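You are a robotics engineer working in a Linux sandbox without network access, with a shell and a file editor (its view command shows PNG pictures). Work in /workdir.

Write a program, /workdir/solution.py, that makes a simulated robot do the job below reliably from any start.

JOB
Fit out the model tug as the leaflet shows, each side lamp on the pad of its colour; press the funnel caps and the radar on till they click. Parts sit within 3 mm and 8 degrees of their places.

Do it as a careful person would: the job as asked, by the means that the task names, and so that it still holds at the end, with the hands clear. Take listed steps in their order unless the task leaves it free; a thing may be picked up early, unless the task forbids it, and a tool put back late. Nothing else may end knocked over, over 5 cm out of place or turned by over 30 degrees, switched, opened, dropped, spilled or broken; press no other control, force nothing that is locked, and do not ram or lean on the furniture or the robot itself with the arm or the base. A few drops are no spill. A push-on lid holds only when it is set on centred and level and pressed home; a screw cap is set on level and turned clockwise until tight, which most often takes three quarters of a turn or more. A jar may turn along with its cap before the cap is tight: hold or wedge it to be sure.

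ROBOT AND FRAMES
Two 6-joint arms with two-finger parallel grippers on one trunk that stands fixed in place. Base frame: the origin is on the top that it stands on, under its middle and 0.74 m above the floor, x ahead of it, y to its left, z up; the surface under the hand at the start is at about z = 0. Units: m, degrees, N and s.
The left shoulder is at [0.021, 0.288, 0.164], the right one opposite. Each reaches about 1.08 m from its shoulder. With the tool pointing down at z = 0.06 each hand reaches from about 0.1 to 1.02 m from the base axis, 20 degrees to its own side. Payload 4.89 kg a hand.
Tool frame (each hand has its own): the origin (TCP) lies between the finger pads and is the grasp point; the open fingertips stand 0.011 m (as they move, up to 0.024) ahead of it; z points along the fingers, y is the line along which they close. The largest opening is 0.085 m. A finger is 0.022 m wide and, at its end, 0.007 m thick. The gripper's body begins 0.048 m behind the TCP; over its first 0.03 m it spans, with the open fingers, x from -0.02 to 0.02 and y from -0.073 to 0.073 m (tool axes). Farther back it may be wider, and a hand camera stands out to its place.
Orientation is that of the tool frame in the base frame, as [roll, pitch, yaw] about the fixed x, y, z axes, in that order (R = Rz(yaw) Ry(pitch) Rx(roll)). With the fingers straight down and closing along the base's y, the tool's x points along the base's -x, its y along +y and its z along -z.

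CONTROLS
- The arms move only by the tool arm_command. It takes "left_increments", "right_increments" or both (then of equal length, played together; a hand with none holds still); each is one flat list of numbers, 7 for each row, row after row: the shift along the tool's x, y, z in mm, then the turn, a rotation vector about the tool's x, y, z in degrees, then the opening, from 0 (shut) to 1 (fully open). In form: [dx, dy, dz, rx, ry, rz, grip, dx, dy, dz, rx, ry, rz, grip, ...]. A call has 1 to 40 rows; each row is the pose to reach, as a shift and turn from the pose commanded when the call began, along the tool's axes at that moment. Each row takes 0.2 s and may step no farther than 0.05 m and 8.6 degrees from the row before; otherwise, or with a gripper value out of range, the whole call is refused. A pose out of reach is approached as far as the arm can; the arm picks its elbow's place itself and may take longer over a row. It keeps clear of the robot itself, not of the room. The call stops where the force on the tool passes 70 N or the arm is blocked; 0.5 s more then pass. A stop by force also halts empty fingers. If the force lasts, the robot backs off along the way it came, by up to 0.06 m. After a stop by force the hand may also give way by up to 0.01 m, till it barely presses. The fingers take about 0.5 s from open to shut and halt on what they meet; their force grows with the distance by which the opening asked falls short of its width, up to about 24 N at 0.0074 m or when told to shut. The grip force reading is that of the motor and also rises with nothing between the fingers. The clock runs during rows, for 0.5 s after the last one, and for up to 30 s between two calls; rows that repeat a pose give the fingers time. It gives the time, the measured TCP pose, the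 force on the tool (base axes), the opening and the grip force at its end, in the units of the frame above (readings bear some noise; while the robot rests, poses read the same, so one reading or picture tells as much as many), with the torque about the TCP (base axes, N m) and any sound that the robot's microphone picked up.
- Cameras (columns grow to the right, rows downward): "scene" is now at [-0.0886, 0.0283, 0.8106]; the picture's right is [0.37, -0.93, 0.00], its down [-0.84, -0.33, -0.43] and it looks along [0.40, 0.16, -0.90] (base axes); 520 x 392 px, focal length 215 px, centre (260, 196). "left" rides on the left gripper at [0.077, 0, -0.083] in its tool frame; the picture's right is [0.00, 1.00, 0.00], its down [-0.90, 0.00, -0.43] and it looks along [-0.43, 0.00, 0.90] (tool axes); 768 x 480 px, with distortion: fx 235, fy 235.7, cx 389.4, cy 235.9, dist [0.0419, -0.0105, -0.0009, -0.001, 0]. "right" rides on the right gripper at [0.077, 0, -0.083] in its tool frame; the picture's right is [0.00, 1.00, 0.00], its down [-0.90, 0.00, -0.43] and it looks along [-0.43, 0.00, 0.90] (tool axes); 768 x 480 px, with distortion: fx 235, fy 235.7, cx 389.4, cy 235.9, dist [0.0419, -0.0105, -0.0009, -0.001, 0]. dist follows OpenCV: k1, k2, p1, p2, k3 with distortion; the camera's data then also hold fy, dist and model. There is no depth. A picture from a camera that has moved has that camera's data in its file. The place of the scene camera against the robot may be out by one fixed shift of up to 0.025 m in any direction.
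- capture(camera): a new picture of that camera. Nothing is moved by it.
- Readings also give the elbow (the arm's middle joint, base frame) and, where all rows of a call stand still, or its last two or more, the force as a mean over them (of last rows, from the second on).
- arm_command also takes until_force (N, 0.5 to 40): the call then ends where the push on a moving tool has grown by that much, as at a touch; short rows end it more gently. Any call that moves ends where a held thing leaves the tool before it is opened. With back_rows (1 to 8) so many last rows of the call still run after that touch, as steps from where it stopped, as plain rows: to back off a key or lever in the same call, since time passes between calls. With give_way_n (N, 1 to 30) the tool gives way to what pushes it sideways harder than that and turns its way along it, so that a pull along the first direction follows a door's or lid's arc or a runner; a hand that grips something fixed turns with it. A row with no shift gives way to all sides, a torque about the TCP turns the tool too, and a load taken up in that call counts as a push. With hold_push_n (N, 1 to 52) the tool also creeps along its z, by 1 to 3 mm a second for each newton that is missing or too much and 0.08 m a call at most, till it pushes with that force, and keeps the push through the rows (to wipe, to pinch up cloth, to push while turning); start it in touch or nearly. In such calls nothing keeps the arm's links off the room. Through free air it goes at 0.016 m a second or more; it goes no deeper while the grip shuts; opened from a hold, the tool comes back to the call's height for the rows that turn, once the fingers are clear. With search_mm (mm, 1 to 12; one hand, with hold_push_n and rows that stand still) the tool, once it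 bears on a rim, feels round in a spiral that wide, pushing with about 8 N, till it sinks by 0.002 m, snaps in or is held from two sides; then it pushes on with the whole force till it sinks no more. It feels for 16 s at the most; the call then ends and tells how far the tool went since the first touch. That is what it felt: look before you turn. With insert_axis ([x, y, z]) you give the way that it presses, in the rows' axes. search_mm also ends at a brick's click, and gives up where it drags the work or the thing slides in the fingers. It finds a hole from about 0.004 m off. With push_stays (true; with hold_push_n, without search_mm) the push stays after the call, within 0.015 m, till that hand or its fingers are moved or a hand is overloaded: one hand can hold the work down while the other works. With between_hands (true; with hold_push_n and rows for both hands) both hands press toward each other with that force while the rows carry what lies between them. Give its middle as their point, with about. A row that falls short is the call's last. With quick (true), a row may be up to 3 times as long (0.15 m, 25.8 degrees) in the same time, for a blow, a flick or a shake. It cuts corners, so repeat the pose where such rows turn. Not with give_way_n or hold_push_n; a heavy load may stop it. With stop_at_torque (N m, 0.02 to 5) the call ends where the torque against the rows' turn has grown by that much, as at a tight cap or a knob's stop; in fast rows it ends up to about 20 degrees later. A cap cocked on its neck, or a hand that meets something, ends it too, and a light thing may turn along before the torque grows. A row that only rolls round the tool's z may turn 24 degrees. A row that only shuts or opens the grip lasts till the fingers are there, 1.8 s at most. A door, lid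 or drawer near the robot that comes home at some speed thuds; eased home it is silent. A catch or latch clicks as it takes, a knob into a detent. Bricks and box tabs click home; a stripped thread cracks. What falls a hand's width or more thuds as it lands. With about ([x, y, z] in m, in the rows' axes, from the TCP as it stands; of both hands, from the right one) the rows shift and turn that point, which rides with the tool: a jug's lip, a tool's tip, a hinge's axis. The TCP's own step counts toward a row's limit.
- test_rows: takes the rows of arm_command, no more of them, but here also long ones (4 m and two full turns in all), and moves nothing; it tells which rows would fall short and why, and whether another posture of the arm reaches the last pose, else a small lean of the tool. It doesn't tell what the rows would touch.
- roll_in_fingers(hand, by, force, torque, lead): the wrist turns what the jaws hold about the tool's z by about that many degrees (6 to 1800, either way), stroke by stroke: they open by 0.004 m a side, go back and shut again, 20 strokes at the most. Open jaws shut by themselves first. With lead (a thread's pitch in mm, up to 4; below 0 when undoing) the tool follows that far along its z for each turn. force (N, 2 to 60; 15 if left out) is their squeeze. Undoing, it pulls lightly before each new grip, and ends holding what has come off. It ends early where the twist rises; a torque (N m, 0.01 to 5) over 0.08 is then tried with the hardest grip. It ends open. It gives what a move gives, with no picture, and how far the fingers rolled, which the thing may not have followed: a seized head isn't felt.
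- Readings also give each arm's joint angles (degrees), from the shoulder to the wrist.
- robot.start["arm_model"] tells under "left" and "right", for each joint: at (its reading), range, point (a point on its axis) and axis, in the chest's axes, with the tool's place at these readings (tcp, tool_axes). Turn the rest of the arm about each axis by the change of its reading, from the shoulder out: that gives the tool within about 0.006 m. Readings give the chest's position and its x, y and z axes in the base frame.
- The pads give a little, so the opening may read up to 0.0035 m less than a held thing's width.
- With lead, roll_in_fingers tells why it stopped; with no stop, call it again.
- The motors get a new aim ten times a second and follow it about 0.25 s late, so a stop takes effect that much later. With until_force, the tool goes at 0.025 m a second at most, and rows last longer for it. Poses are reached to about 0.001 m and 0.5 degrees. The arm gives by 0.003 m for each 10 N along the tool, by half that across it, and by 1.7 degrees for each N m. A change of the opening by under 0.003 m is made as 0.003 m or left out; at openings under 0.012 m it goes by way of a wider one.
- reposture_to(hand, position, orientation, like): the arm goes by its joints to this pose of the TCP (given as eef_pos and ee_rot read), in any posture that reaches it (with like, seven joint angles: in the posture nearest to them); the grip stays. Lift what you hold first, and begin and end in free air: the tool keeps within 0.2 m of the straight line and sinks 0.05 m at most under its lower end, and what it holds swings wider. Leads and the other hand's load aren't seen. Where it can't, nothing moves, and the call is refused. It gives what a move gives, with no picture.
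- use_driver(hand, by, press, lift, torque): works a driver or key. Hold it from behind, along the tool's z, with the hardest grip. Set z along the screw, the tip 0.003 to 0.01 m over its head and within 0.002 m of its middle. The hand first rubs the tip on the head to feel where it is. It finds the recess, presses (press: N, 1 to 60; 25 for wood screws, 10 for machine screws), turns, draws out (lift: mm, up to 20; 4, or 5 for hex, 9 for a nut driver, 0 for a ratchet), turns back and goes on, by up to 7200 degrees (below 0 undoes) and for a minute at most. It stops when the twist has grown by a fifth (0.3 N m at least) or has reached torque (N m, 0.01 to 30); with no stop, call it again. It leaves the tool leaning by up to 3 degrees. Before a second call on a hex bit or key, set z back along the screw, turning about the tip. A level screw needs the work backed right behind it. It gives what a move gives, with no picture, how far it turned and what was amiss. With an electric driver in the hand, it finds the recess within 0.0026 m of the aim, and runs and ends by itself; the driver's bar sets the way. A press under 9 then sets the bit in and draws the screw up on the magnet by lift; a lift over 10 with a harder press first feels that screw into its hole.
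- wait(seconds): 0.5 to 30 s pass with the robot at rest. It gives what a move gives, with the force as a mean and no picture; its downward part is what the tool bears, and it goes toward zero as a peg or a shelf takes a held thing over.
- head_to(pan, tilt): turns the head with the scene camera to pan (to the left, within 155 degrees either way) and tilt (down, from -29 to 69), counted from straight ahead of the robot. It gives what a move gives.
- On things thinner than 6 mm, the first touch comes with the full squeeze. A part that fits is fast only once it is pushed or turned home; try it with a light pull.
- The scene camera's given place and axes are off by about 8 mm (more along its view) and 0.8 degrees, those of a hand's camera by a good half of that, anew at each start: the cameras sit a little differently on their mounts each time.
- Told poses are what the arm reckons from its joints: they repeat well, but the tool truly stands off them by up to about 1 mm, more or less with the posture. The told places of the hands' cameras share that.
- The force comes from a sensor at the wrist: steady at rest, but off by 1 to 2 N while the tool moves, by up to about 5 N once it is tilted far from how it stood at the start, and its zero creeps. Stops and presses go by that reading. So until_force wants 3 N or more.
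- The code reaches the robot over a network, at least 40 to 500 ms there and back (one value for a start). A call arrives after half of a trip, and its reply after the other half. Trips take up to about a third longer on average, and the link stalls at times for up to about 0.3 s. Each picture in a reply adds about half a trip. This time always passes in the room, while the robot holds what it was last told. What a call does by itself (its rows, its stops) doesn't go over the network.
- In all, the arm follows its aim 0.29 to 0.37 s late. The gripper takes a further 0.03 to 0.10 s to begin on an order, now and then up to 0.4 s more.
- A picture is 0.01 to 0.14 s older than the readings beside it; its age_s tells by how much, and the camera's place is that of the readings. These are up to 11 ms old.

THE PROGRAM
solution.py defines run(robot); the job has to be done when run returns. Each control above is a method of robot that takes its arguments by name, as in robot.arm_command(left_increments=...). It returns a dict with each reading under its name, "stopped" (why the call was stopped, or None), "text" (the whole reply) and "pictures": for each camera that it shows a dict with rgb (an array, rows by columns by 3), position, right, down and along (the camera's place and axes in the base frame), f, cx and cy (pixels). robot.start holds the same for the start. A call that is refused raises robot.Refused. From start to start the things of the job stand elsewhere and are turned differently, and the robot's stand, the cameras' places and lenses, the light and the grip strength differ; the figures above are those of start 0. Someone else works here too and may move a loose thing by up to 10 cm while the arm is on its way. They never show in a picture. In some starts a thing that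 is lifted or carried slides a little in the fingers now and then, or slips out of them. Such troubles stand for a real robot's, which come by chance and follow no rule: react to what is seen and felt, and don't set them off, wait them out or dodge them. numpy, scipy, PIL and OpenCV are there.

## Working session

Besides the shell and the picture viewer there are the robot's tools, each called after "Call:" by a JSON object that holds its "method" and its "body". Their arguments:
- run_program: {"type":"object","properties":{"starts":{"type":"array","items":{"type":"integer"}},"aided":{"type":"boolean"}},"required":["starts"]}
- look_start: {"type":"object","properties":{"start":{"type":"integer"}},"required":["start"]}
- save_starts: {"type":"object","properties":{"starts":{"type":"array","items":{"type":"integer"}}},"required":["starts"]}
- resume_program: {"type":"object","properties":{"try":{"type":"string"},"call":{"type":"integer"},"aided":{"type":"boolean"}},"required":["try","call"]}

Start 0 reads:
clock: 0.0
left_eef_pos: [0.5434, 0.1378, 0.3526]
left_ee_rot: [180.0, -0.1, -179.9]
left_contact_force: [0.0, 0.0, 0.0]
left_torque: [0.0, 0.0, 0.0]
left_grip_width: 0.0851
left_grip_force: 0.1
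left_joint angles: [16.4, 7.0, 0.0, 81.7, 88.6, 90.0, 16.5]
left_elbow: [0.1081, 0.399, 0.586]
right_eef_pos: [0.4833, -0.3736, 0.3683]
right_ee_rot: [180.0, 0.0, 180.0]
right_contact_force: [0.0, 0.0, 0.0]
right_torque: [0.0, 0.0, 0.0]
right_grip_width: 0.0851
right_grip_force: 0.1
right_joint angles: [-12.1, -11.8, 0.0, 97.4, 85.6, 90.0, -12.1]
right_elbow: [-0.023, -0.3949, 0.5799]
chest position: [-0.0001, -0.0, 0.164]
chest axes: [[1.0, 0.0004, 0.0], [-0.0004, 1.0, 0.0], [0.0, 0.0, 1.0]]
head pan, tilt: [21.7, 64.4]
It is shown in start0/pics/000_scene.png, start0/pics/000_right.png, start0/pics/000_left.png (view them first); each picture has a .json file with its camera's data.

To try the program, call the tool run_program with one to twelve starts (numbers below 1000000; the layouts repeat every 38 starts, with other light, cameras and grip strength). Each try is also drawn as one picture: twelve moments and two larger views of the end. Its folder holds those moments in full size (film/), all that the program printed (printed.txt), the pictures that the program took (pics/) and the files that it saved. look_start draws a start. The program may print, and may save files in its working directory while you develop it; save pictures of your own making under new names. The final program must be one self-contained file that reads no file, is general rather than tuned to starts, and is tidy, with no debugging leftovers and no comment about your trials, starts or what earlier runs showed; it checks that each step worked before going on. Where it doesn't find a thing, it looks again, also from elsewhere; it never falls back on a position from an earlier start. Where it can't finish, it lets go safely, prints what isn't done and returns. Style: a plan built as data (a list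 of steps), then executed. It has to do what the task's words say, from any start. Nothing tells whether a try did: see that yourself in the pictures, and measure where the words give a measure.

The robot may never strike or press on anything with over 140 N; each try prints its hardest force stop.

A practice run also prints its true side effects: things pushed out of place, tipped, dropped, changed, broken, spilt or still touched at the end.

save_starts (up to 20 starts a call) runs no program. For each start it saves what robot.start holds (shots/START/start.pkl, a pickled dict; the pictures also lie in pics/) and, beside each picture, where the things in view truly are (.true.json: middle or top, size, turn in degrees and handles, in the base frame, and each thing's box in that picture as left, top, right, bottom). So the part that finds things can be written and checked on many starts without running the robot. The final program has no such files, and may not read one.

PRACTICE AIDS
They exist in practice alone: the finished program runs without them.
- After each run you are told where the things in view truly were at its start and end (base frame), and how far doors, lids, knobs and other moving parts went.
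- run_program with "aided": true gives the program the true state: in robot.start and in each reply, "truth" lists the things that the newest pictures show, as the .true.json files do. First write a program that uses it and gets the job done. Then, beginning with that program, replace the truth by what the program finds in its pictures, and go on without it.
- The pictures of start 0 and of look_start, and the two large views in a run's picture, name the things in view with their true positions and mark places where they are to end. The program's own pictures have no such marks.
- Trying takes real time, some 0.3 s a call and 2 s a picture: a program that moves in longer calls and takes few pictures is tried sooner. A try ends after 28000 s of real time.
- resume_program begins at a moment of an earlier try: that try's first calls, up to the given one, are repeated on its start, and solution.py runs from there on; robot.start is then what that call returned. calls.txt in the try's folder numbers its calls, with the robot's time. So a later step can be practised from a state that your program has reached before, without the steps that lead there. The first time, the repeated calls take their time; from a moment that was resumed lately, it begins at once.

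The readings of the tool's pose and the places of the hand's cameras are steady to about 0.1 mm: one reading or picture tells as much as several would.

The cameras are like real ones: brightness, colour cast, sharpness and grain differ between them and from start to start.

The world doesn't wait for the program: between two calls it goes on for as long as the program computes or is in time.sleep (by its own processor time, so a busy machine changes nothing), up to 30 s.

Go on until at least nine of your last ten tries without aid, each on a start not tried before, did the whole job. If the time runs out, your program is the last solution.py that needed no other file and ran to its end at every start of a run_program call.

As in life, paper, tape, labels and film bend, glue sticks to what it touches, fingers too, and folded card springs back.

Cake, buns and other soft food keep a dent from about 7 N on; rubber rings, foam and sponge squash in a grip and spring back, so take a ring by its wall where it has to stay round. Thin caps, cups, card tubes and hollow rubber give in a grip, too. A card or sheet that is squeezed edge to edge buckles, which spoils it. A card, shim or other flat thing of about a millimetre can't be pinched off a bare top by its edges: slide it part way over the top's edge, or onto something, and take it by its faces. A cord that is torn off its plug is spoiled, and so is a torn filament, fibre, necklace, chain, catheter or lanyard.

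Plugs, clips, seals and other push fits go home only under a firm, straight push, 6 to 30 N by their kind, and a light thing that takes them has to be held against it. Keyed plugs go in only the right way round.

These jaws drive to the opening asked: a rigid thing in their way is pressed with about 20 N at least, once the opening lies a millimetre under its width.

```bash
cd /workdir; ls -laR . | head -50; cat start0/pics/*.json; nproc; free -g; python3 -c "import cv2, scipy, numpy, sys; print(cv2.__version__, scipy.__version__, numpy.__version__, sys.version)"; pip list 2>/dev/null
```

```text
.:
total 16
drwxr-xr-x  4 agent agent 4096 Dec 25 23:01 .
drwxr-xr-x 22 root  root  4096 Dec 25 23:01 ..
drwxr-xr-x  2 agent agent 4096 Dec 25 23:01 pics
drwxr-xr-x  3 agent agent 4096 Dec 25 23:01 start0

./pics:
total 8
drwxr-xr-x 2 agent agent 4096 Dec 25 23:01 .
drwxr-xr-x 4 agent agent 4096 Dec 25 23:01 ..

./start0:
total 12
drwxr-xr-x 3 agent agent 4096 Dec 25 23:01 .
drwxr-xr-x 4 agent agent 4096 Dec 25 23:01 ..
drwxr-xr-x 2 agent agent 4096 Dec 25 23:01 pics

./start0/pics:
total 1240
drwxr-xr-x 2 agent agent   4096 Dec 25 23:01 .
drwxr-xr-x 3 agent agent   4096 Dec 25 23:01 ..
-rw-r--r-- 1 agent agent    273 Jan  1  1970 000_left.json
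-rw-r--r-- 1 agent agent 496013 Jan  1  1970 000_left.png
-rw-r--r-- 1 agent agent    277 Jan  1  1970 000_right.json
-rw-r--r-- 1 agent agent 451331 Jan  1  1970 000_right.png
-rw-r--r-- 1 agent agent    199 Jan  1  1970 000_scene.json
-rw-r--r-- 1 agent agent 292106 Jan  1  1970 000_scene.png
{"position": [0.4656, 0.1383, 0.4358], "right": [-0.0008, 1.0, -0.0002], "down": [0.904, 0.0008, 0.4275], "along": [0.4275, 0.0001, -0.904], "f": 235.0, "cx": 389.4, "cy": 235.9, "fy": 235.7, "dist": [0.0419, -0.0105, -0.0009, -0.001, 0], "model": "radial", "age_s": 0.025}{"position": [0.4063, -0.3734, 0.4512], "right": [0.0004, 1.0, -0.0005], "down": [0.9034, -0.0001, 0.4287], "along": [0.4287, -0.0007, -0.9034], "f": 235.0, "cx": 389.4, "cy": 235.9, "fy": 235.7, "dist": [0.0419, -0.0105, -0.0009, -0.001, 0], "model": "radial", "age_s": 0.026}{"position": [-0.0886, 0.0283, 0.8106], "right": [0.3695, -0.9292, 0.0], "down": [-0.8379, -0.3332, -0.4323], "along": [0.4017, 0.1597, -0.9018], "f": 214.7, "cx": 260.0, "cy": 196.0, "age_s": 0.022}2
               total        used        free      shared  buff/cache   available
Mem:               3           0           3           0           0           3
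Swap:              0           0           0
4.12.0 1.16.1 2.3.5 3.13.15 (main, Aug  5 2026, 12:25:43) [GCC 15.3.0]
```

View /workdir/start0/pics/000_scene.png

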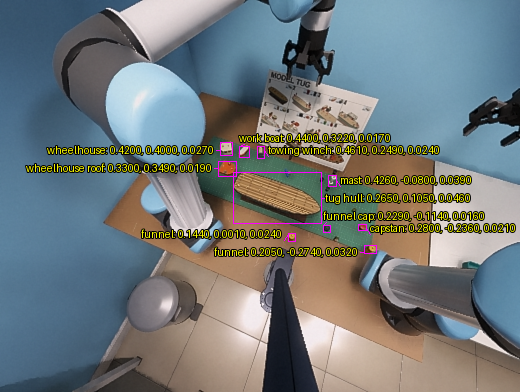

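View /workdir/start0/pics/000_right.png

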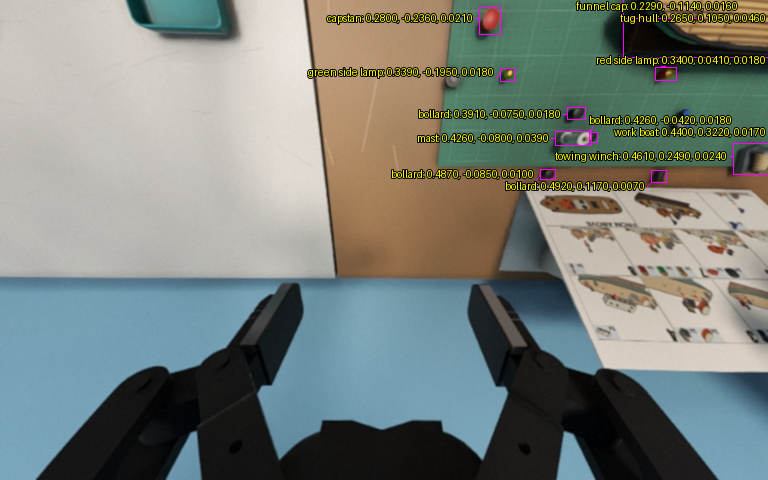

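View /workdir/start0/pics/000_left.png

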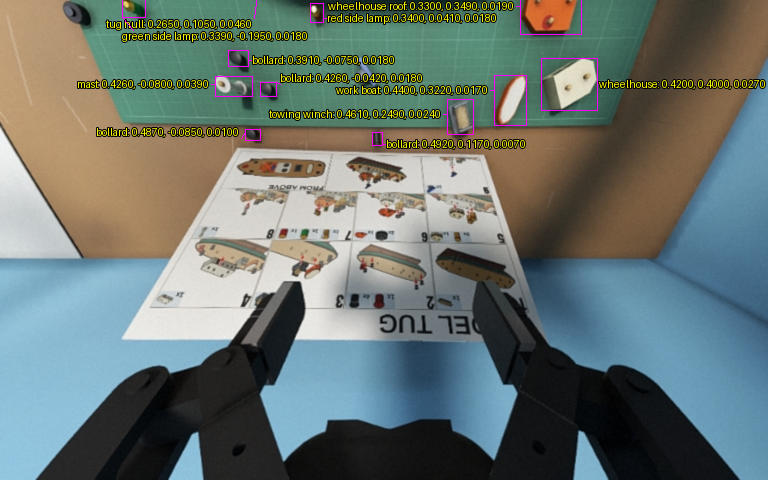

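Call:
{"method": "save_starts", "body": {"starts": [0,1,2,3,4,5,6,7,8,9,10,11,12,13,14,15,16,17,18,19]}}

```text
shots/0: start.pkl, pics/000_scene.true.json, pics/000_right.true.json, pics/000_left.true.json
shots/1: start.pkl, pics/000_scene.true.json, pics/000_right.true.json, pics/000_left.true.json
shots/2: start.pkl, pics/000_scene.true.json, pics/000_right.true.json, pics/000_left.true.json
shots/3: start.pkl, pics/000_scene.true.json, pics/000_right.true.json, pics/000_left.true.json
shots/4: start.pkl, pics/000_scene.true.json, pics/000_right.true.json, pics/000_left.true.json
shots/5: start.pkl, pics/000_scene.true.json, pics/000_right.true.json, pics/000_left.true.json
shots/6: start.pkl, pics/000_scene.true.json, pics/000_right.true.json, pics/000_left.true.json
shots/7: start.pkl, pics/000_scene.true.json, pics/000_right.true.json, pics/000_left.true.json
shots/8: start.pkl, pics/000_scene.true.json, pics/000_right.true.json, pics/000_left.true.json
shots/9: start.pkl, pics/000_scene.true.json, pics/000_right.true.json, pics/000_left.true.json
shots/10: start.pkl, pics/000_scene.true.json, pics/000_right.true.json, pics/000_left.true.json
shots/11: start.pkl, pics/000_scene.true.json, pics/000_right.true.json, pics/000_left.true.json
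shots/12: start.pkl, pics/000_scene.true.json, pics/000_right.true.json, pics/000_left.true.json
shots/13: start.pkl, pics/000_scene.true.json, pics/000_right.true.json, pics/000_left.true.json
shots/14: start.pkl, pics/000_scene.true.json, pics/000_right.true.json, pics/000_left.true.json
shots/15: start.pkl, pics/000_scene.true.json, pics/000_right.true.json, pics/000_left.true.json
shots/16: start.pkl, pics/000_scene.true.json, pics/000_right.true.json, pics/000_left.true.json
shots/17: start.pkl, pics/000_scene.true.json, pics/000_right.true.json, pics/000_left.true.json
shots/18: start.pkl, pics/000_scene.true.json, pics/000_right.true.json, pics/000_left.true.json
shots/19: start.pkl, pics/000_scene.true.json, pics/000_right.true.json, pics/000_left.true.json
```

Call:
{"method": "look_start", "body": {"start": 1}}

```text
clock: 0.0
left_eef_pos: [0.4718, -0.0524, 0.2778]
left_ee_rot: [180.0, 0.0, 180.0]
left_contact_force: [0.0, 0.0, 0.0]
left_torque: [0.0, 0.0, 0.0]
left_grip_width: 0.0853
left_grip_force: 0.1
left_joint angles: [36.6, 16.9, 0.0, 80.5, 97.5, 90.0, 36.6]
left_elbow: [0.1549, 0.341, 0.5708]
right_eef_pos: [0.3929, -0.4602, 0.3035]
right_ee_rot: [-180.0, 0.2, -179.8]
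right_contact_force: [0.0, 0.0, 0.0]
right_torque: [0.0, 0.0, 0.0]
right_grip_width: 0.0853
right_grip_force: 0.1
right_joint angles: [-30.5, -25.9, 0.0, 116.0, 90.3, 89.9, -30.6]
right_elbow: [-0.0959, -0.32, 0.546]
chest position: [-0.0, -0.0001, 0.1638]
chest axes: [[1.0, 0.0004, 0.0], [-0.0004, 1.0, 0.0], [0.0, 0.0, 1.0]]
head pan, tilt: [3.1, 64.7]
pictures: runs/002_start1/pics/000_scene.png, runs/002_start1/pics/000_right.png, runs/002_start1/pics/000_left.png
```

```bash
cd /workdir; cat shots/0/pics/000_scene.true.json; echo; cat shots/0/pics/000_left.true.json; echo; python3 -c "
import pickle
d=pickle.load(open('shots/0/start.pkl','rb'))
for k,v in d.items():
    if k!='pictures': print(k,repr(v))
for k,v in d['pictures'].items(): print(k,{a:(b if a!='rgb' else b.shape) for a,b in v.items()})
"
```

```text
{"time_s": 0.0, "things": [{"name": "tug hull", "centre": [0.265, 0.105, 0.046], "size": [0.343, 0.109, 0.075], "yaw": -90.0, "tilt": 0, "foot_top_z": [0.008, 0.083], "box": [233, 172, 321, 223]}, {"name": "wheelhouse", "centre": [0.42, 0.4, 0.027], "size": [0.049, 0.046, 0.038], "yaw": 121.0, "tilt": 0, "foot_top_z": [0.008, 0.046], "box": [220, 142, 232, 155]}, {"name": "funnel", "centre": [0.144, 0.001, 0.024], "size": [0.022, 0.022, 0.048], "yaw": 57.0, "tilt": 0, "foot_top_z": [0.0, 0.048], "box": [288, 233, 295, 241]}, {"name": "funnel", "centre": [0.205, -0.274, 0.032], "size": [0.022, 0.022, 0.048], "yaw": 25.0, "tilt": 0, "foot_top_z": [0.008, 0.056], "box": [364, 245, 376, 253]}, {"name": "wheelhouse roof", "centre": [0.33, 0.349, 0.019], "size": [0.062, 0.058, 0.021], "yaw": -90.0, "tilt": 0, "foot_top_z": [0.008, 0.029], "box": [218, 161, 236, 176]}, {"name": "mast", "centre": [0.426, -0.08, 0.039], "size": [0.018, 0.018, 0.062], "yaw": 93.0, "tilt":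 0, "foot_top_z": [0.008, 0.071], "box": [328, 175, 336, 186]}, {"name": "red side lamp", "centre": [0.34, 0.041, 0.018], "size": [0.013, 0.013, 0.02], "yaw": 175.0, "tilt": 0, "foot_top_z": [0.008, 0.028]}, {"name": "green side lamp", "centre": [0.339, -0.195, 0.018], "size": [0.013, 0.013, 0.02], "yaw": 112.0, "tilt": 0, "foot_top_z": [0.008, 0.028]}, {"name": "towing winch", "centre": [0.461, 0.249, 0.024], "size": [0.028, 0.042, 0.032], "yaw": -68.0, "tilt": 0, "foot_top_z": [0.008, 0.04], "box": [257, 146, 264, 158]}, {"name": "work boat", "centre": [0.44, 0.322, 0.017], "size": [0.024, 0.066, 0.018], "yaw": 76.0, "tilt": 0, "foot_top_z": [0.008, 0.027], "box": [239, 146, 249, 157]}, {"name": "capstan", "centre": [0.28, -0.236, 0.021], "size": [0.022, 0.022, 0.025], "yaw": -153.0, "tilt": 0, "foot_top_z": [0.008, 0.033], "box": [358, 224, 366, 230]}, {"name": "bollard", "centre": [0.492, 0.117, 0.007], "size": [0.016, 0.016, 0.02], "yaw": -71.0, "tilt": 83, "foot_top_z": [-0.004, 0.019]}, {"name": "bollard", "centre": [0.487, -0.085, 0.01], "size": [0.016, 0.016, 0.02], "yaw": 88.0, "tilt": 0, "foot_top_z": [0.0, 0.02]}, {"name": "bollard", "centre": [0.426, -0.042, 0.018], "size": [0.016, 0.016, 0.02], "yaw": -16.0, "tilt": 0, "foot_top_z": [0.008, 0.028]}, {"name": "bollard", "centre": [0.391, -0.075, 0.018], "size": [0.016, 0.016, 0.02], "yaw": -32.0, "tilt": 0, "foot_top_z": [0.008, 0.028]}, {"name": "funnel cap", "centre": [0.229, -0.114, 0.016], "size": [0.023, 0.023, 0.016], "yaw": 134.0, "tilt": 0, "foot_top_z": [0.008, 0.024], "box": [323, 225, 330, 232]}]}
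{"time_s": 0.0, "things": [{"name": "tug hull", "centre": [0.265, 0.105, 0.046], "size": [0.343, 0.109, 0.075], "yaw": -90.0, "tilt": 0, "foot_top_z": [0.008, 0.083], "box": [258, -18, 469, -13]}, {"name": "wheelhouse", "centre": [0.42, 0.4, 0.027], "size": [0.049, 0.046, 0.038], "yaw": 121.0, "tilt": 0, "foot_top_z": [0.008, 0.046], "box": [541, 58, 597, 110]}, {"name": "funnel", "centre": [0.144, 0.001, 0.024], "size": [0.022, 0.022, 0.048], "yaw": 57.0, "tilt": 0, "foot_top_z": [0.0, 0.048]}, {"name": "funnel", "centre": [0.205, -0.274, 0.032], "size": [0.022, 0.022, 0.048], "yaw": 25.0, "tilt": 0, "foot_top_z": [0.008, 0.056]}, {"name": "wheelhouse roof", "centre": [0.33, 0.349, 0.019], "size": [0.062, 0.058, 0.021], "yaw": -90.0, "tilt": 0, "foot_top_z": [0.008, 0.029], "box": [520, -18, 581, 34]}, {"name": "mast", "centre": [0.426, -0.08, 0.039], "size": [0.018, 0.018, 0.062], "yaw": 93.0, "tilt": 0, "foot_top_z": [0.008, 0.071], "box": [215, 76, 252, 96]}, {"name": "red side lamp", "centre": [0.34, 0.041, 0.018], "size": [0.013, 0.013, 0.02], "yaw": 175.0, "tilt": 0, "foot_top_z": [0.008, 0.028], "box": [310, 3, 323, 22]}, {"name": "green side lamp", "centre": [0.339, -0.195, 0.018], "size": [0.013, 0.013, 0.02], "yaw": 112.0, "tilt": 0, "foot_top_z": [0.008, 0.028], "box": [122, -1, 145, 17]}, {"name": "towing winch", "centre": [0.461, 0.249, 0.024], "size": [0.028, 0.042, 0.032], "yaw": -68.0, "tilt": 0, "foot_top_z": [0.008, 0.04], "box": [447, 99, 473, 134]}, {"name": "work boat", "centre": [0.44, 0.322, 0.017], "size": [0.024, 0.066, 0.018], "yaw": 76.0, "tilt": 0, "foot_top_z": [0.008, 0.027], "box": [494, 75, 526, 125]}, {"name": "capstan", "centre": [0.28, -0.236, 0.021], "size": [0.022, 0.022, 0.025], "yaw": -153.0, "tilt": 0, "foot_top_z": [0.008, 0.033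]}, {"name": "bollard", "centre": [0.492, 0.117, 0.007], "size": [0.016, 0.016, 0.02], "yaw": -71.0, "tilt": 83, "foot_top_z": [-0.004, 0.019], "box": [372, 132, 382, 145]}, {"name": "bollard", "centre": [0.487, -0.085, 0.01], "size": [0.016, 0.016, 0.02], "yaw": 88.0, "tilt": 0, "foot_top_z": [0.0, 0.02], "box": [245, 129, 260, 140]}, {"name": "bollard", "centre": [0.426, -0.042, 0.018], "size": [0.016, 0.016, 0.02], "yaw": -16.0, "tilt": 0, "foot_top_z": [0.008, 0.028], "box": [260, 82, 276, 96]}, {"name": "bollard", "centre": [0.391, -0.075, 0.018], "size": [0.016, 0.016, 0.02], "yaw": -32.0, "tilt": 0, "foot_top_z": [0.008, 0.028], "box": [228, 50, 248, 66]}, {"name": "funnel cap", "centre": [0.229, -0.114, 0.016], "size": [0.023, 0.023, 0.016], "yaw": 134.0, "tilt": 0, "foot_top_z": [0.008, 0.024]}]}
stopped None
text 'clock: 0.0\nleft_eef_pos: [0.5434, 0.1378, 0.3526]\nleft_ee_rot: [180.0, -0.1, -179.9]\nleft_contact_force: [0.0, 0.0, 0.0]\nleft_torque: [0.0, 0.0, 0.0]\nleft_grip_width: 0.0851\nleft_grip_force: 0.1\nleft_joint angles: [16.4, 7.0, 0.0, 81.7, 88.6, 90.0, 16.5]\nleft_elbow: [0.1081, 0.399, 0.586]\nright_eef_pos: [0.4833, -0.3736, 0.3683]\nright_ee_rot: [180.0, 0.0, 180.0]\nright_contact_force: [0.0, 0.0, 0.0]\nright_torque: [0.0, 0.0, 0.0]\nright_grip_width: 0.0851\nright_grip_force: 0.1\nright_joint angles: [-12.1, -11.8, 0.0, 97.4, 85.6, 90.0, -12.1]\nright_elbow: [-0.023, -0.3949, 0.5799]\nchest position: [-0.0001, -0.0, 0.164]\nchest axes: [[1.0, 0.0004, 0.0], [-0.0004, 1.0, 0.0], [0.0, 0.0, 1.0]]\nhead pan, tilt: [21.7, 64.4]'
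clock 0.0
left_eef_pos [0.5434, 0.1378, 0.3526]
left_ee_rot [180.0, -0.1, -179.9]
left_contact_force [0.0, 0.0, 0.0]
left_torque [0.0, 0.0, 0.0]
left_grip_width 0.0851
left_grip_force 0.1
left_joint angles [16.4, 7.0, 0.0, 81.7, 88.6, 90.0, 16.5]
left_elbow [0.1081, 0.399, 0.586]
right_eef_pos [0.4833, -0.3736, 0.3683]
right_ee_rot [180.0, 0.0, 180.0]
right_contact_force [0.0, 0.0, 0.0]
right_torque [0.0, 0.0, 0.0]
right_grip_width 0.0851
right_grip_force 0.1
right_joint angles [-12.1, -11.8, 0.0, 97.4, 85.6, 90.0, -12.1]
right_elbow [-0.023, -0.3949, 0.5799]
chest position [-0.0001, -0.0, 0.164]
chest axes [[1.0, 0.0004, 0.0], [-0.0004, 1.0, 0.0], [0.0, 0.0, 1.0]]
head pan, tilt [21.7, 64.4]
arm_model {'left': {'at': [16.43, 7.02, 0.0, 81.67, 88.62, 89.97, 16.46], 'range': [[-170.0, 170.0], [-95.0, 112.0], [0.0, 0.0], [2.0, 164.0], [-66.0, 273.0], [-170.0, 170.0], [-175.0, 175.0]], 'point': [[0.06, 0.42, 0.0], [0.021, 0.2876, 0.0], [0.021, 0.2876, 0.0], [0.1078, 0.3986, 0.4218], [0.4837, 0.2877, 0.4308], [0.4478, 0.1659, 0.4308], [0.5436, 0.1376, 0.3307]], 'axis': [[0.0, 0.0, -1.0], [0.2829, 0.9591, 0.0], [0.0, 0.0, 0.0], [0.2829, 0.9591, 0.0], [-0.2829, -0.9591, 0.0], [0.9591, -0.2829, -0.0011], [0.0013, 0.0002, 1.0]], 'slides': [False, False, False, False, False, False, False], 'tcp': [0.5434, 0.1376, 0.1887], 'tool_axes': [[-1.0, -0.0005, 0.0013], [-0.0005, 1.0, -0.0002], [-0.0013, -0.0002, -1.0]]}, 'right': {'at': [-12.1, -11.78, 0.0, 97.36, 85.57, 90.01, -12.08], 'range': [[-170.0, 170.0], [-95.0, 112.0], [0.0, 0.0], [2.0, 164.0], [-66.0, 273.0], [-170.0, 170.0], [-175.0, 175.0]], 'point': [[0.06, -0.42, 0.0], [0.0889, -0.2851, 0.0], [0.0889, -0.2851, 0.0], [-0.0234, -0.395, 0.4161], [0.3588, -0.4769, 0.4463], [0.3854, -0.3527, 0.4463], [0.4831, -0.3737, 0.3463]],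 'axis': [[0.0, 0.0, 1.0], [0.2096, 0.9778, 0.0], [0.0, 0.0, 0.0], [0.2096, 0.9778, 0.0], [-0.2096, -0.9778, 0.0], [-0.9778, 0.2096, 0.0], [-0.0001, -0.0001, -1.0]], 'slides': [False, False, False, False, False, False, False], 'tcp': [0.4831, -0.3737, 0.2043], 'tool_axes': [[-1.0, 0.0003, 0.0001], [0.0003, 1.0, -0.0001], [-0.0001, -0.0001, -1.0]]}}
scene {'position': array([-0.0886,  0.0283,  0.8106]), 'right': array([ 0.3695, -0.9292,  0.    ]), 'down': array([-0.8379, -0.3332, -0.4323]), 'along': array([ 0.4017,  0.1597, -0.9018]), 'f': 214.7, 'cx': 260.0, 'cy': 196.0, 'age_s': 0.022, 'rgb': (392, 520, 3)}
right {'position': array([ 0.4063, -0.3734,  0.4512]), 'right': array([ 4.e-04,  1.e+00, -5.e-04]), 'down': array([ 9.034e-01, -1.000e-04,  4.287e-01]), 'along': array([ 4.287e-01, -7.000e-04, -9.034e-01]), 'f': 235.0, 'cx': 389.4, 'cy': 235.9, 'fy': 235.7, 'dist': array([ 0.0419, -0.0105, -0.0009, -0.001 ,  0.    ]), 'model': 'radial', 'age_s': 0.026, 'rgb': (480, 768, 3)}
left {'position': array([0.4656, 0.1383, 0.4358]), 'right': array([-8.e-04,  1.e+00, -2.e-04]), 'down': array([9.040e-01, 8.000e-04, 4.275e-01]), 'along': array([ 4.275e-01,  1.000e-04, -9.040e-01]), 'f': 235.0, 'cx': 389.4, 'cy': 235.9, 'fy': 235.7, 'dist': array([ 0.0419, -0.0105, -0.0009, -0.001 ,  0.    ]), 'model': 'radial', 'age_s': 0.025, 'rgb': (480, 768, 3)}
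```

View /workdir/runs/002_start1/pics/000_scene.png

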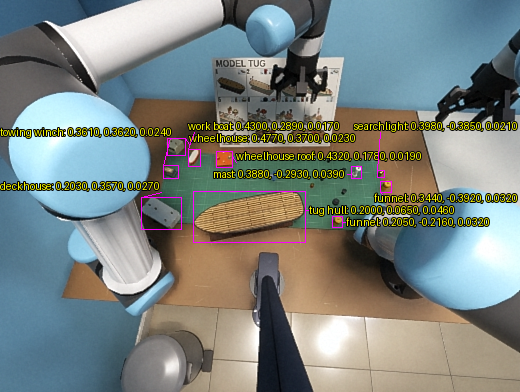

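View /workdir/runs/002_start1/pics/000_left.png

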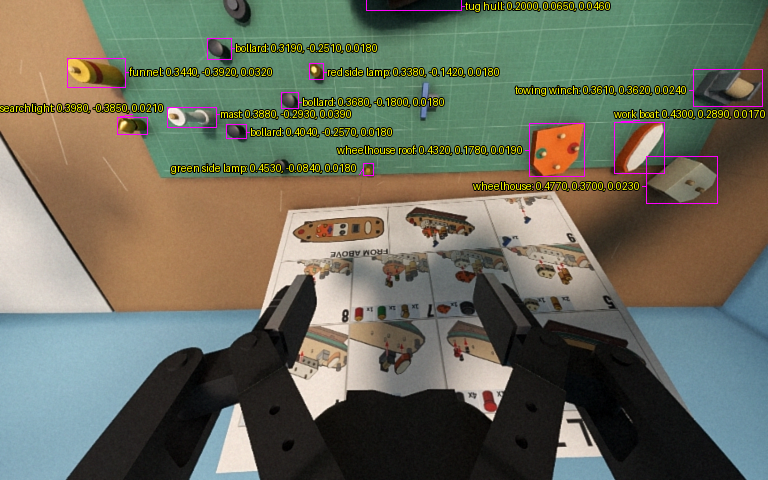

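Call:
{"method": "save_starts", "body": {"starts": [20,21,22,23,24,25,26,27,28,29,30,31,32,33,34,35,36,37]}}

```text
shots/20: start.pkl, pics/000_scene.true.json, pics/000_right.true.json, pics/000_left.true.json
shots/21: start.pkl, pics/000_scene.true.json, pics/000_right.true.json, pics/000_left.true.json
shots/22: start.pkl, pics/000_scene.true.json, pics/000_right.true.json, pics/000_left.true.json
shots/23: start.pkl, pics/000_scene.true.json, pics/000_right.true.json, pics/000_left.true.json
shots/24: start.pkl, pics/000_scene.true.json, pics/000_right.true.json, pics/000_left.true.json
shots/25: start.pkl, pics/000_scene.true.json, pics/000_right.true.json, pics/000_left.true.json
shots/26: start.pkl, pics/000_scene.true.json, pics/000_right.true.json, pics/000_left.true.json
shots/27: start.pkl, pics/000_scene.true.json, pics/000_right.true.json, pics/000_left.true.json
shots/28: start.pkl, pics/000_scene.true.json, pics/000_right.true.json, pics/000_left.true.json
shots/29: start.pkl, pics/000_scene.true.json, pics/000_right.true.json, pics/000_left.true.json
shots/30: start.pkl, pics/000_scene.true.json, pics/000_right.true.json, pics/000_left.true.json
shots/31: start.pkl, pics/000_scene.true.json, pics/000_right.true.json, pics/000_left.true.json
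shots/32: start.pkl, pics/000_scene.true.json, pics/000_right.true.json, pics/000_left.true.json
shots/33: start.pkl, pics/000_scene.true.json, pics/000_right.true.json, pics/000_left.true.json
shots/34: start.pkl, pics/000_scene.true.json, pics/000_right.true.json, pics/000_left.true.json
shots/35: start.pkl, pics/000_scene.true.json, pics/000_right.true.json, pics/000_left.true.json
shots/36: start.pkl, pics/000_scene.true.json, pics/000_right.true.json, pics/000_left.true.json
shots/37: start.pkl, pics/000_scene.true.json, pics/000_right.true.json, pics/000_left.true.json
```

```bash
cd /workdir; python3 -c "
import json,glob,pickle,collections
import numpy as np
np.set_printoptions(precision=3,suppress=True,linewidth=200)
S=collections.defaultdict(list)
for s in range(38):
    th={}
    for c in ['scene','left','right']:
        try: j=json.load(open(f'shots/{s}/pics/000_{c}.true.json'))
        except Exception as e: continue
        for t in j['things']: th[(t['name'],tuple(t['centre']))]=t
    for t in th.values(): S[t['name']].append((s,t))
for n,l in S.items():
    c=np.array([t['centre'] for s,t in l])
    print(n,len(l),'sizes',collections.Counter(tuple(t['size']) for s,t in l).most_common(5),'min',c.min(0),'max',c.max(0),'tilts',[(s,t['tilt']) for s,t in l if t['tilt']>2], set(k for s,t in l for k in t))
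"
```

```text
tug hull 38 sizes [((0.343, 0.109, 0.075), 38)] min [ 0.18  -0.069  0.042] max [0.275 0.13  0.046] tilts [(3, 3), (6, 3), (10, 4), (15, 6), (23, 7)] {'foot_top_z', 'tilt', 'yaw', 'name', 'box', 'centre', 'size'}
wheelhouse 35 sizes [((0.049, 0.046, 0.038), 35)] min [0.215 0.069 0.023] max [0.477 0.508 0.027] tilts [(1, 10), (16, 12), (25, 16), (31, 12), (32, 17), (36, 12)] {'foot_top_z', 'tilt', 'yaw', 'name', 'box', 'centre', 'size'}
funnel 73 sizes [((0.022, 0.022, 0.048), 73)] min [ 0.05  -0.422  0.011] max [0.491 0.001 0.032] tilts [(2, 90), (4, 90), (5, 90), (8, 90), (13, 90), (15, 90), (33, 90), (37, 90), (37, 90)] {'foot_top_z', 'tilt', 'yaw', 'name', 'box', 'centre', 'size'}
wheelhouse roof 38 sizes [((0.062, 0.058, 0.021), 38)] min [0.187 0.069 0.017] max [0.477 0.45  0.019] tilts [(4, 14), (10, 12), (19, 12)] {'foot_top_z', 'tilt', 'yaw', 'name', 'box', 'centre', 'size'}
mast 38 sizes [((0.018, 0.018, 0.062), 38)] min [ 0.275 -0.36   0.009] max [0.514 0.153 0.039] tilts [(13, 89), (26, 89)] {'foot_top_z', 'tilt', 'yaw', 'name', 'box', 'centre', 'size'}
red side lamp 38 sizes [((0.013, 0.013, 0.02), 38)] min [ 0.294 -0.361  0.01 ] max [0.495 0.089 0.018] tilts [] {'foot_top_z', 'tilt', 'yaw', 'name', 'box', 'centre', 'size'}
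green side lamp 37 sizes [((0.013, 0.013, 0.02), 37)] min [ 0.311 -0.344  0.01 ] max [0.506 0.036 0.018] tilts [] {'foot_top_z', 'tilt', 'yaw', 'name', 'box', 'centre', 'size'}
towing winch 38 sizes [((0.028, 0.042, 0.032), 38)] min [0.211 0.146 0.02 ] max [0.486 0.492 0.024] tilts [(2, 15), (5, 18), (7, 28), (9, 20), (12, 22), (17, 21), (19, 15), (20, 19), (21, 23), (22, 19), (23, 27), (24, 19)] {'foot_top_z', 'tilt', 'yaw', 'name', 'box', 'centre', 'size'}
work boat 37 sizes [((0.024, 0.066, 0.018), 37)] min [0.159 0.087 0.015] max [0.481 0.455 0.017] tilts [(3, 13), (13, 14), (18, 15)] {'foot_top_z', 'tilt', 'yaw', 'name', 'box', 'centre', 'size'}
capstan 32 sizes [((0.022, 0.022, 0.025), 32)] min [ 0.119 -0.413  0.01 ] max [ 0.436 -0.087  0.021] tilts [(4, 84), (8, 84), (9, 84), (11, 84), (12, 83), (22, 84), (28, 85), (32, 84)] {'foot_top_z', 'tilt', 'yaw', 'name', 'box', 'centre', 'size'}
bollard 125 sizes [((0.016, 0.016, 0.02), 125)] min [ 0.262 -0.406  0.007] max [0.506 0.153 0.018] tilts [(0, 83), (4, 83), (5, 83), (6, 83), (16, 83), (20, 83), (32, 85), (32, 85), (34, 83), (36, 85)] {'foot_top_z', 'tilt', 'yaw', 'name', 'box', 'centre', 'size'}
funnel cap 12 sizes [((0.023, 0.023, 0.016), 12)] min [ 0.184 -0.344  0.012] max [ 0.415 -0.114  0.016] tilts [(6, 27), (30, 32), (31, 31)] {'foot_top_z', 'tilt', 'yaw', 'name', 'box', 'centre', 'size'}
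deckhouse 36 sizes [((0.118, 0.058, 0.037), 36)] min [0.135 0.151 0.025] max [0.437 0.497 0.027] tilts [(4, 7), (10, 13), (12, 7), (13, 8), (14, 6), (20, 7), (21, 7), (24, 9), (25, 6), (26, 11), (28, 8), (29, 9), (37, 7)] {'foot_top_z', 'tilt', 'yaw', 'name', 'centre', 'size'}
searchlight 29 sizes [((0.014, 0.014, 0.027), 29)] min [ 0.17  -0.451  0.007] max [ 0.49  -0.019  0.021] tilts [(17, 90), (27, 92), (28, 90), (37, 90)] {'foot_top_z', 'tilt', 'yaw', 'name', 'box', 'centre', 'size'}
radar 2 sizes [((0.016, 0.038, 0.02), 2)] min [ 0.33  -0.26   0.016] max [ 0.354 -0.187  0.016] tilts [(6, 90), (13, 90)] {'foot_top_z', 'tilt', 'yaw', 'name', 'centre', 'size'}
```

```bash
cd /workdir; mkdir -p tmp; python3 -c "
import cv2,numpy as np
for k in range(2):
    ims=[]
    for s in range(k*20,min(38,k*20+20)):
        im=cv2.imread(f'shots/{s}/pics/000_scene.png')
        im=cv2.resize(im[40:300,60:460],None,fx=1,fy=1)
        cv2.putText(im,str(s),(5,20),0,0.7,(0,255,255),2)
        ims.append(im)
    while len(ims)<20: ims.append(np.zeros_like(ims[0]))
    cv2.imwrite(f'tmp/m{k}.png',np.vstack([np.hstack(ims[i*4:i*4+4]) for i in range(5)]))
"
python3 -c "
import json,glob,pickle,collections
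import numpy as np
for s in range(38):
    d=pickle.load(open(f'shots/{s}/start.pkl','rb'))
    j=json.load(open(f'shots/{s}/pics/000_scene.true.json'))
    h=[t for t in j['things'] if t['name']=='tug hull'][0]
    p=d['pictures']['left']
    from scipy.spatial.transform import Rotation as Ro
    R=Ro.from_euler('xyz',d['left_ee_rot'],degrees=True).as_matrix()
    print(s,h['centre'],h['yaw'],h['tilt'],h['foot_top_z'],d['left_eef_pos'],d['right_eef_pos'],np.round(R.T@(p['position']-d['left_eef_pos']),3),np.round(R.T@p['along'],2),p['f'],p['rgb'].shape, d['pictures']['scene']['f'],d['chest position'])
"
```

```text
0 [0.265, 0.105, 0.046] -90.0 0 [0.008, 0.083] [0.5434, 0.1378, 0.3526] [0.4833, -0.3736, 0.3683] [ 0.078  0.001 -0.083] [-0.43 -0.    0.9 ] 235.0 (480, 768, 3) 214.7 [-0.0001, -0.0, 0.164]
1 [0.2, 0.065, 0.046] 105.0 0 [0.008, 0.083] [0.4718, -0.0524, 0.2778] [0.3929, -0.4602, 0.3035] [ 0.078  0.    -0.083] [-0.43 -0.    0.9 ] 235.0 (480, 768, 3) 252.2 [-0.0, -0.0001, 0.1638]
2 [0.265, 0.055, 0.046] -90.0 0 [0.008, 0.083] [0.4724, -0.0472, 0.2874] [0.4041, -0.5671, 0.3151] [ 0.078  0.    -0.083] [-0.43 -0.    0.9 ] 235.0 (480, 768, 3) 269.7 [-0.0001, -0.0002, 0.1639]
3 [0.207, 0.023, 0.044] -121.0 3 [0.0, 0.089] [0.4723, 0.0457, 0.3872] [0.5108, -0.5391, 0.375] [ 0.076 -0.    -0.083] [-0.43  0.    0.9 ] 235.0 (480, 768, 3) 235.3 [-0.0001, 0.0001, 0.1638]
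4 [0.265, 0.055, 0.046] -90.0 0 [0.008, 0.083] [0.5593, 0.0422, 0.356] [0.4436, -0.4157, 0.384] [ 0.076 -0.    -0.083] [-0.43  0.    0.9 ] 235.0 (480, 768, 3) 203.3 [0.0, 0.0, 0.1638]
5 [0.265, 0.055, 0.046] -90.0 0 [0.008, 0.083] [0.3886, 0.0062, 0.373] [0.5069, -0.5137, 0.3529] [ 0.077  0.001 -0.083] [-0.43 -0.    0.9 ] 235.0 (480, 768, 3) 222.2 [0.0001, 0.0, 0.164]
6 [0.209, 0.042, 0.044] 123.0 3 [0.0, 0.088] [0.6208, 0.2018, 0.3002] [0.6315, -0.343, 0.3151] [ 0.078 -0.001 -0.083] [-0.43 -0.    0.9 ] 235.0 (480, 768, 3) 269.5 [0.0001, 0.0, 0.1642]
7 [0.268, -0.031, 0.046] -91.0 0 [0.008, 0.083] [0.5609, -0.0147, 0.3537] [0.4001, -0.446, 0.3267] [ 0.077  0.001 -0.082] [-0.43  0.    0.9 ] 235.0 (480, 768, 3) 247.6 [0.0001, -0.0, 0.1641]
8 [0.275, 0.05, 0.046] -91.0 0 [0.008, 0.083] [0.3853, -0.0506, 0.3135] [0.4664, -0.4876, 0.3368] [ 0.076 -0.001 -0.083] [-0.43 -0.    0.9 ] 235.0 (480, 768, 3) 224.1 [0.0003, -0.0001, 0.1641]
9 [0.215, 0.055, 0.046] -90.0 0 [0.008, 0.083] [0.5601, 0.0213, 0.3066] [0.4827, -0.4439, 0.2956] [ 0.078 -0.001 -0.083] [-0.43 -0.    0.9 ] 235.0 (480, 768, 3) 239.5 [-0.0, 0.0, 0.1641]
10 [0.192, 0.014, 0.044] -118.0 4 [-0.002, 0.09] [0.4677, -0.0812, 0.3742] [0.4725, -0.4804, 0.2935] [ 0.076  0.002 -0.083] [-0.43  0.    0.9 ] 235.0 (480, 768, 3) 237.2 [0.0, -0.0001, 0.1639]
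11 [0.215, 0.055, 0.046] -90.0 0 [0.008, 0.083] [0.5457, 0.1318, 0.3554] [0.5037, -0.34, 0.3466] [ 0.078  0.001 -0.083] [-0.43 -0.    0.9 ] 235.0 (480, 768, 3) 257.0 [0.0, -0.0002, 0.1639]
12 [0.215, 0.005, 0.046] -90.0 0 [0.008, 0.083] [0.4745, -0.0214, 0.3001] [0.4851, -0.6277, 0.3337] [ 0.077 -0.001 -0.083] [-0.43 -0.    0.9 ] 235.0 (480, 768, 3) 230.9 [-0.0001, -0.0001, 0.164]
13 [0.265, 0.105, 0.046] -90.0 0 [0.008, 0.083] [0.5166, 0.2202, 0.2848] [0.6534, -0.2819, 0.2855] [ 0.076  0.001 -0.083] [-0.43 -0.    0.9 ] 235.0 (480, 768, 3) 203.1 [-0.0001, 0.0001, 0.164]
14 [0.265, -0.045, 0.046] -90.0 0 [0.008, 0.083] [0.3837, -0.0626, 0.3293] [0.3153, -0.7881, 0.3215] [ 0.075  0.    -0.083] [-0.43 -0.    0.9 ] 235.0 (480, 768, 3) 255.7 [-0.0, -0.0003, 0.1639]
15 [0.199, 0.119, 0.046] -69.0 6 [-0.003, 0.094] [0.5587, 0.0525, 0.3351] [0.6008, -0.358, 0.3812] [ 0.078 -0.    -0.083] [-0.43  0.    0.9 ] 235.0 (480, 768, 3) 227.0 [0.0, -0.0001, 0.164]
16 [0.242, 0.074, 0.046] -70.0 0 [0.008, 0.083] [0.3884, -0.0041, 0.363] [0.4795, -0.4389, 0.3533] [ 0.078  0.001 -0.083] [-0.43  0.    0.9 ] 235.0 (480, 768, 3) 252.2 [0.0, -0.0, 0.1639]
17 [0.232, -0.039, 0.046] 89.0 0 [0.008, 0.083] [0.3845, -0.0532, 0.3542] [0.3189, -0.7909, 0.3624] [ 0.076  0.    -0.083] [-0.43  0.    0.9 ] 235.0 (480, 768, 3) 220.7 [0.0001, 0.0002, 0.1641]
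18 [0.265, 0.055, 0.046] -90.0 0 [0.008, 0.083] [0.472, -0.053, 0.28] [0.4098, -0.5456, 0.3496] [ 0.077  0.001 -0.083] [-0.43  0.    0.9 ] 235.0 (480, 768, 3) 227.3 [0.0001, -0.0, 0.1639]
19 [0.215, 0.02, 0.044] 89.0 2 [0.004, 0.084] [0.3876, -0.0318, 0.3375] [0.4424, -0.4621, 0.2835] [ 0.075  0.001 -0.083] [-0.43  0.    0.9 ] 235.0 (480, 768, 3) 197.6 [-0.0002, -0.0, 0.1641]
20 [0.265, 0.105, 0.046] -90.0 0 [0.008, 0.083] [0.4678, 0.0813, 0.3557] [0.6388, -0.4563, 0.2941] [ 0.077  0.001 -0.083] [-0.43  0.    0.9 ] 235.0 (480, 768, 3) 221.7 [-0.0, -0.0002, 0.1642]
21 [0.258, 0.044, 0.046] -64.0 0 [0.008, 0.083] [0.5596, 0.0433, 0.3556] [0.3841, -0.4593, 0.3555] [ 0.076  0.001 -0.083] [-0.43  0.    0.9 ] 235.0 (480, 768, 3) 202.6 [0.0001, -0.0001, 0.164]
22 [0.215, 0.005, 0.046] -90.0 0 [0.008, 0.083] [0.4746, -0.0184, 0.2985] [0.3948, -0.4812, 0.3477] [ 0.076  0.    -0.083] [-0.43  0.    0.9 ] 235.0 (480, 768, 3) 266.9 [-0.0, -0.0, 0.1641]
23 [0.18, 0.07, 0.042] 91.0 7 [-0.001, 0.086] [0.5592, 0.0427, 0.3424] [0.4516, -0.401, 0.3786] [ 0.078  0.001 -0.083] [-0.43  0.    0.9 ] 235.0 (480, 768, 3) 201.1 [0.0, -0.0001, 0.1641]
24 [0.265, -0.045, 0.046] -90.0 0 [0.008, 0.083] [0.4746, -0.0005, 0.2889] [0.4671, -0.5709, 0.3132] [ 0.077 -0.002 -0.083] [-0.43 -0.    0.9 ] 235.0 (480, 768, 3) 239.1 [0.0, 0.0, 0.164]
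25 [0.268, 0.041, 0.046] -89.0 0 [0.008, 0.083] [0.5546, 0.0845, 0.384] [0.5773, -0.5648, 0.3007] [ 0.075  0.001 -0.083] [-0.43 -0.    0.9 ] 235.0 (480, 768, 3) 232.9 [0.0002, 0.0, 0.164]
26 [0.272, 0.05, 0.046] -91.0 0 [0.008, 0.083] [0.3883, 0.0027, 0.3691] [0.5083, -0.5717, 0.3113] [ 0.077  0.001 -0.083] [-0.43  0.    0.9 ] 235.0 (480, 768, 3) 200.3 [-0.0001, -0.0, 0.164]
27 [0.265, 0.005, 0.046] -90.0 0 [0.008, 0.083] [0.5607, 0.0039, 0.3037] [0.5827, -0.4517, 0.3065] [ 0.076 -0.001 -0.083] [-0.43 -0.    0.9 ] 235.0 (480, 768, 3) 246.4 [-0.0, -0.0002, 0.164]
28 [0.22, -0.069, 0.046] -86.0 0 [0.008, 0.083] [0.5602, -0.0104, 0.3241] [0.3499, -0.4822, 0.2816] [ 0.077 -0.001 -0.083] [-0.43  0.    0.9 ] 235.0 (480, 768, 3) 259.4 [-0.0001, 0.0, 0.1639]
29 [0.265, 0.055, 0.046] -90.0 0 [0.008, 0.083] [0.6436, 0.0968, 0.289] [0.4964, -0.3978, 0.2892] [ 0.076 -0.001 -0.083] [-0.43 -0.    0.9 ] 235.0 (480, 768, 3) 252.0 [0.0, 0.0001, 0.1639]
30 [0.213, 0.13, 0.044] 172.0 1 [0.005, 0.084] [0.5268, 0.1925, 0.3104] [0.5428, -0.2698, 0.3272] [ 0.077  0.001 -0.083] [-0.43  0.    0.9 ] 235.0 (480, 768, 3) 230.8 [0.0, -0.0001, 0.1639]
31 [0.227, 0.069, 0.044] 131.0 2 [0.003, 0.086] [0.5585, 0.0532, 0.3293] [0.5654, -0.5362, 0.3526] [ 0.078  0.001 -0.083] [-0.43  0.    0.9 ] 235.0 (480, 768, 3) 217.0 [0.0002, -0.0001, 0.164]
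32 [0.265, 0.055, 0.046] -90.0 0 [0.008, 0.083] [0.5614, 0.0028, 0.352] [0.5192, -0.3986, 0.3435] [ 0.078  0.001 -0.083] [-0.43 -0.    0.9 ] 235.0 (480, 768, 3) 209.7 [0.0, -0.0001, 0.164]
33 [0.261, 0.124, 0.046] 94.0 0 [0.008, 0.083] [0.6041, 0.2135, 0.2955] [0.4812, -0.2878, 0.3383] [ 0.077  0.002 -0.083] [-0.43 -0.    0.9 ] 235.0 (480, 768, 3) 250.5 [0.0, -0.0, 0.164]
34 [0.249, 0.064, 0.046] -89.0 0 [0.008, 0.083] [0.5543, 0.0864, 0.3226] [0.5832, -0.4465, 0.2803] [ 0.078  0.    -0.083] [-0.43 -0.    0.9 ] 235.0 (480, 768, 3) 254.1 [0.0, -0.0001, 0.1639]
35 [0.265, 0.055, 0.046] -90.0 0 [0.008, 0.083] [0.5605, 0.0247, 0.3274] [0.4753, -0.6078, 0.3195] [ 0.076 -0.001 -0.083] [-0.43 -0.    0.9 ] 235.0 (480, 768, 3) 263.4 [0.0, -0.0, 0.1639]
36 [0.265, 0.105, 0.046] -90.0 0 [0.008, 0.083] [0.5213, 0.2077, 0.3397] [0.6106, -0.366, 0.3247] [ 0.078  0.    -0.083] [-0.43 -0.    0.9 ] 235.0 (480, 768, 3) 255.3 [0.0001, 0.0002, 0.164]
37 [0.265, -0.045, 0.046] -90.0 0 [0.008, 0.083] [0.3876, -0.0175, 0.3725] [0.3196, -0.7867, 0.2961] [ 0.076  0.001 -0.083] [-0.43  0.    0.9 ] 235.0 (480, 768, 3) 251.3 [-0.0001, 0.0002, 0.1641]
```

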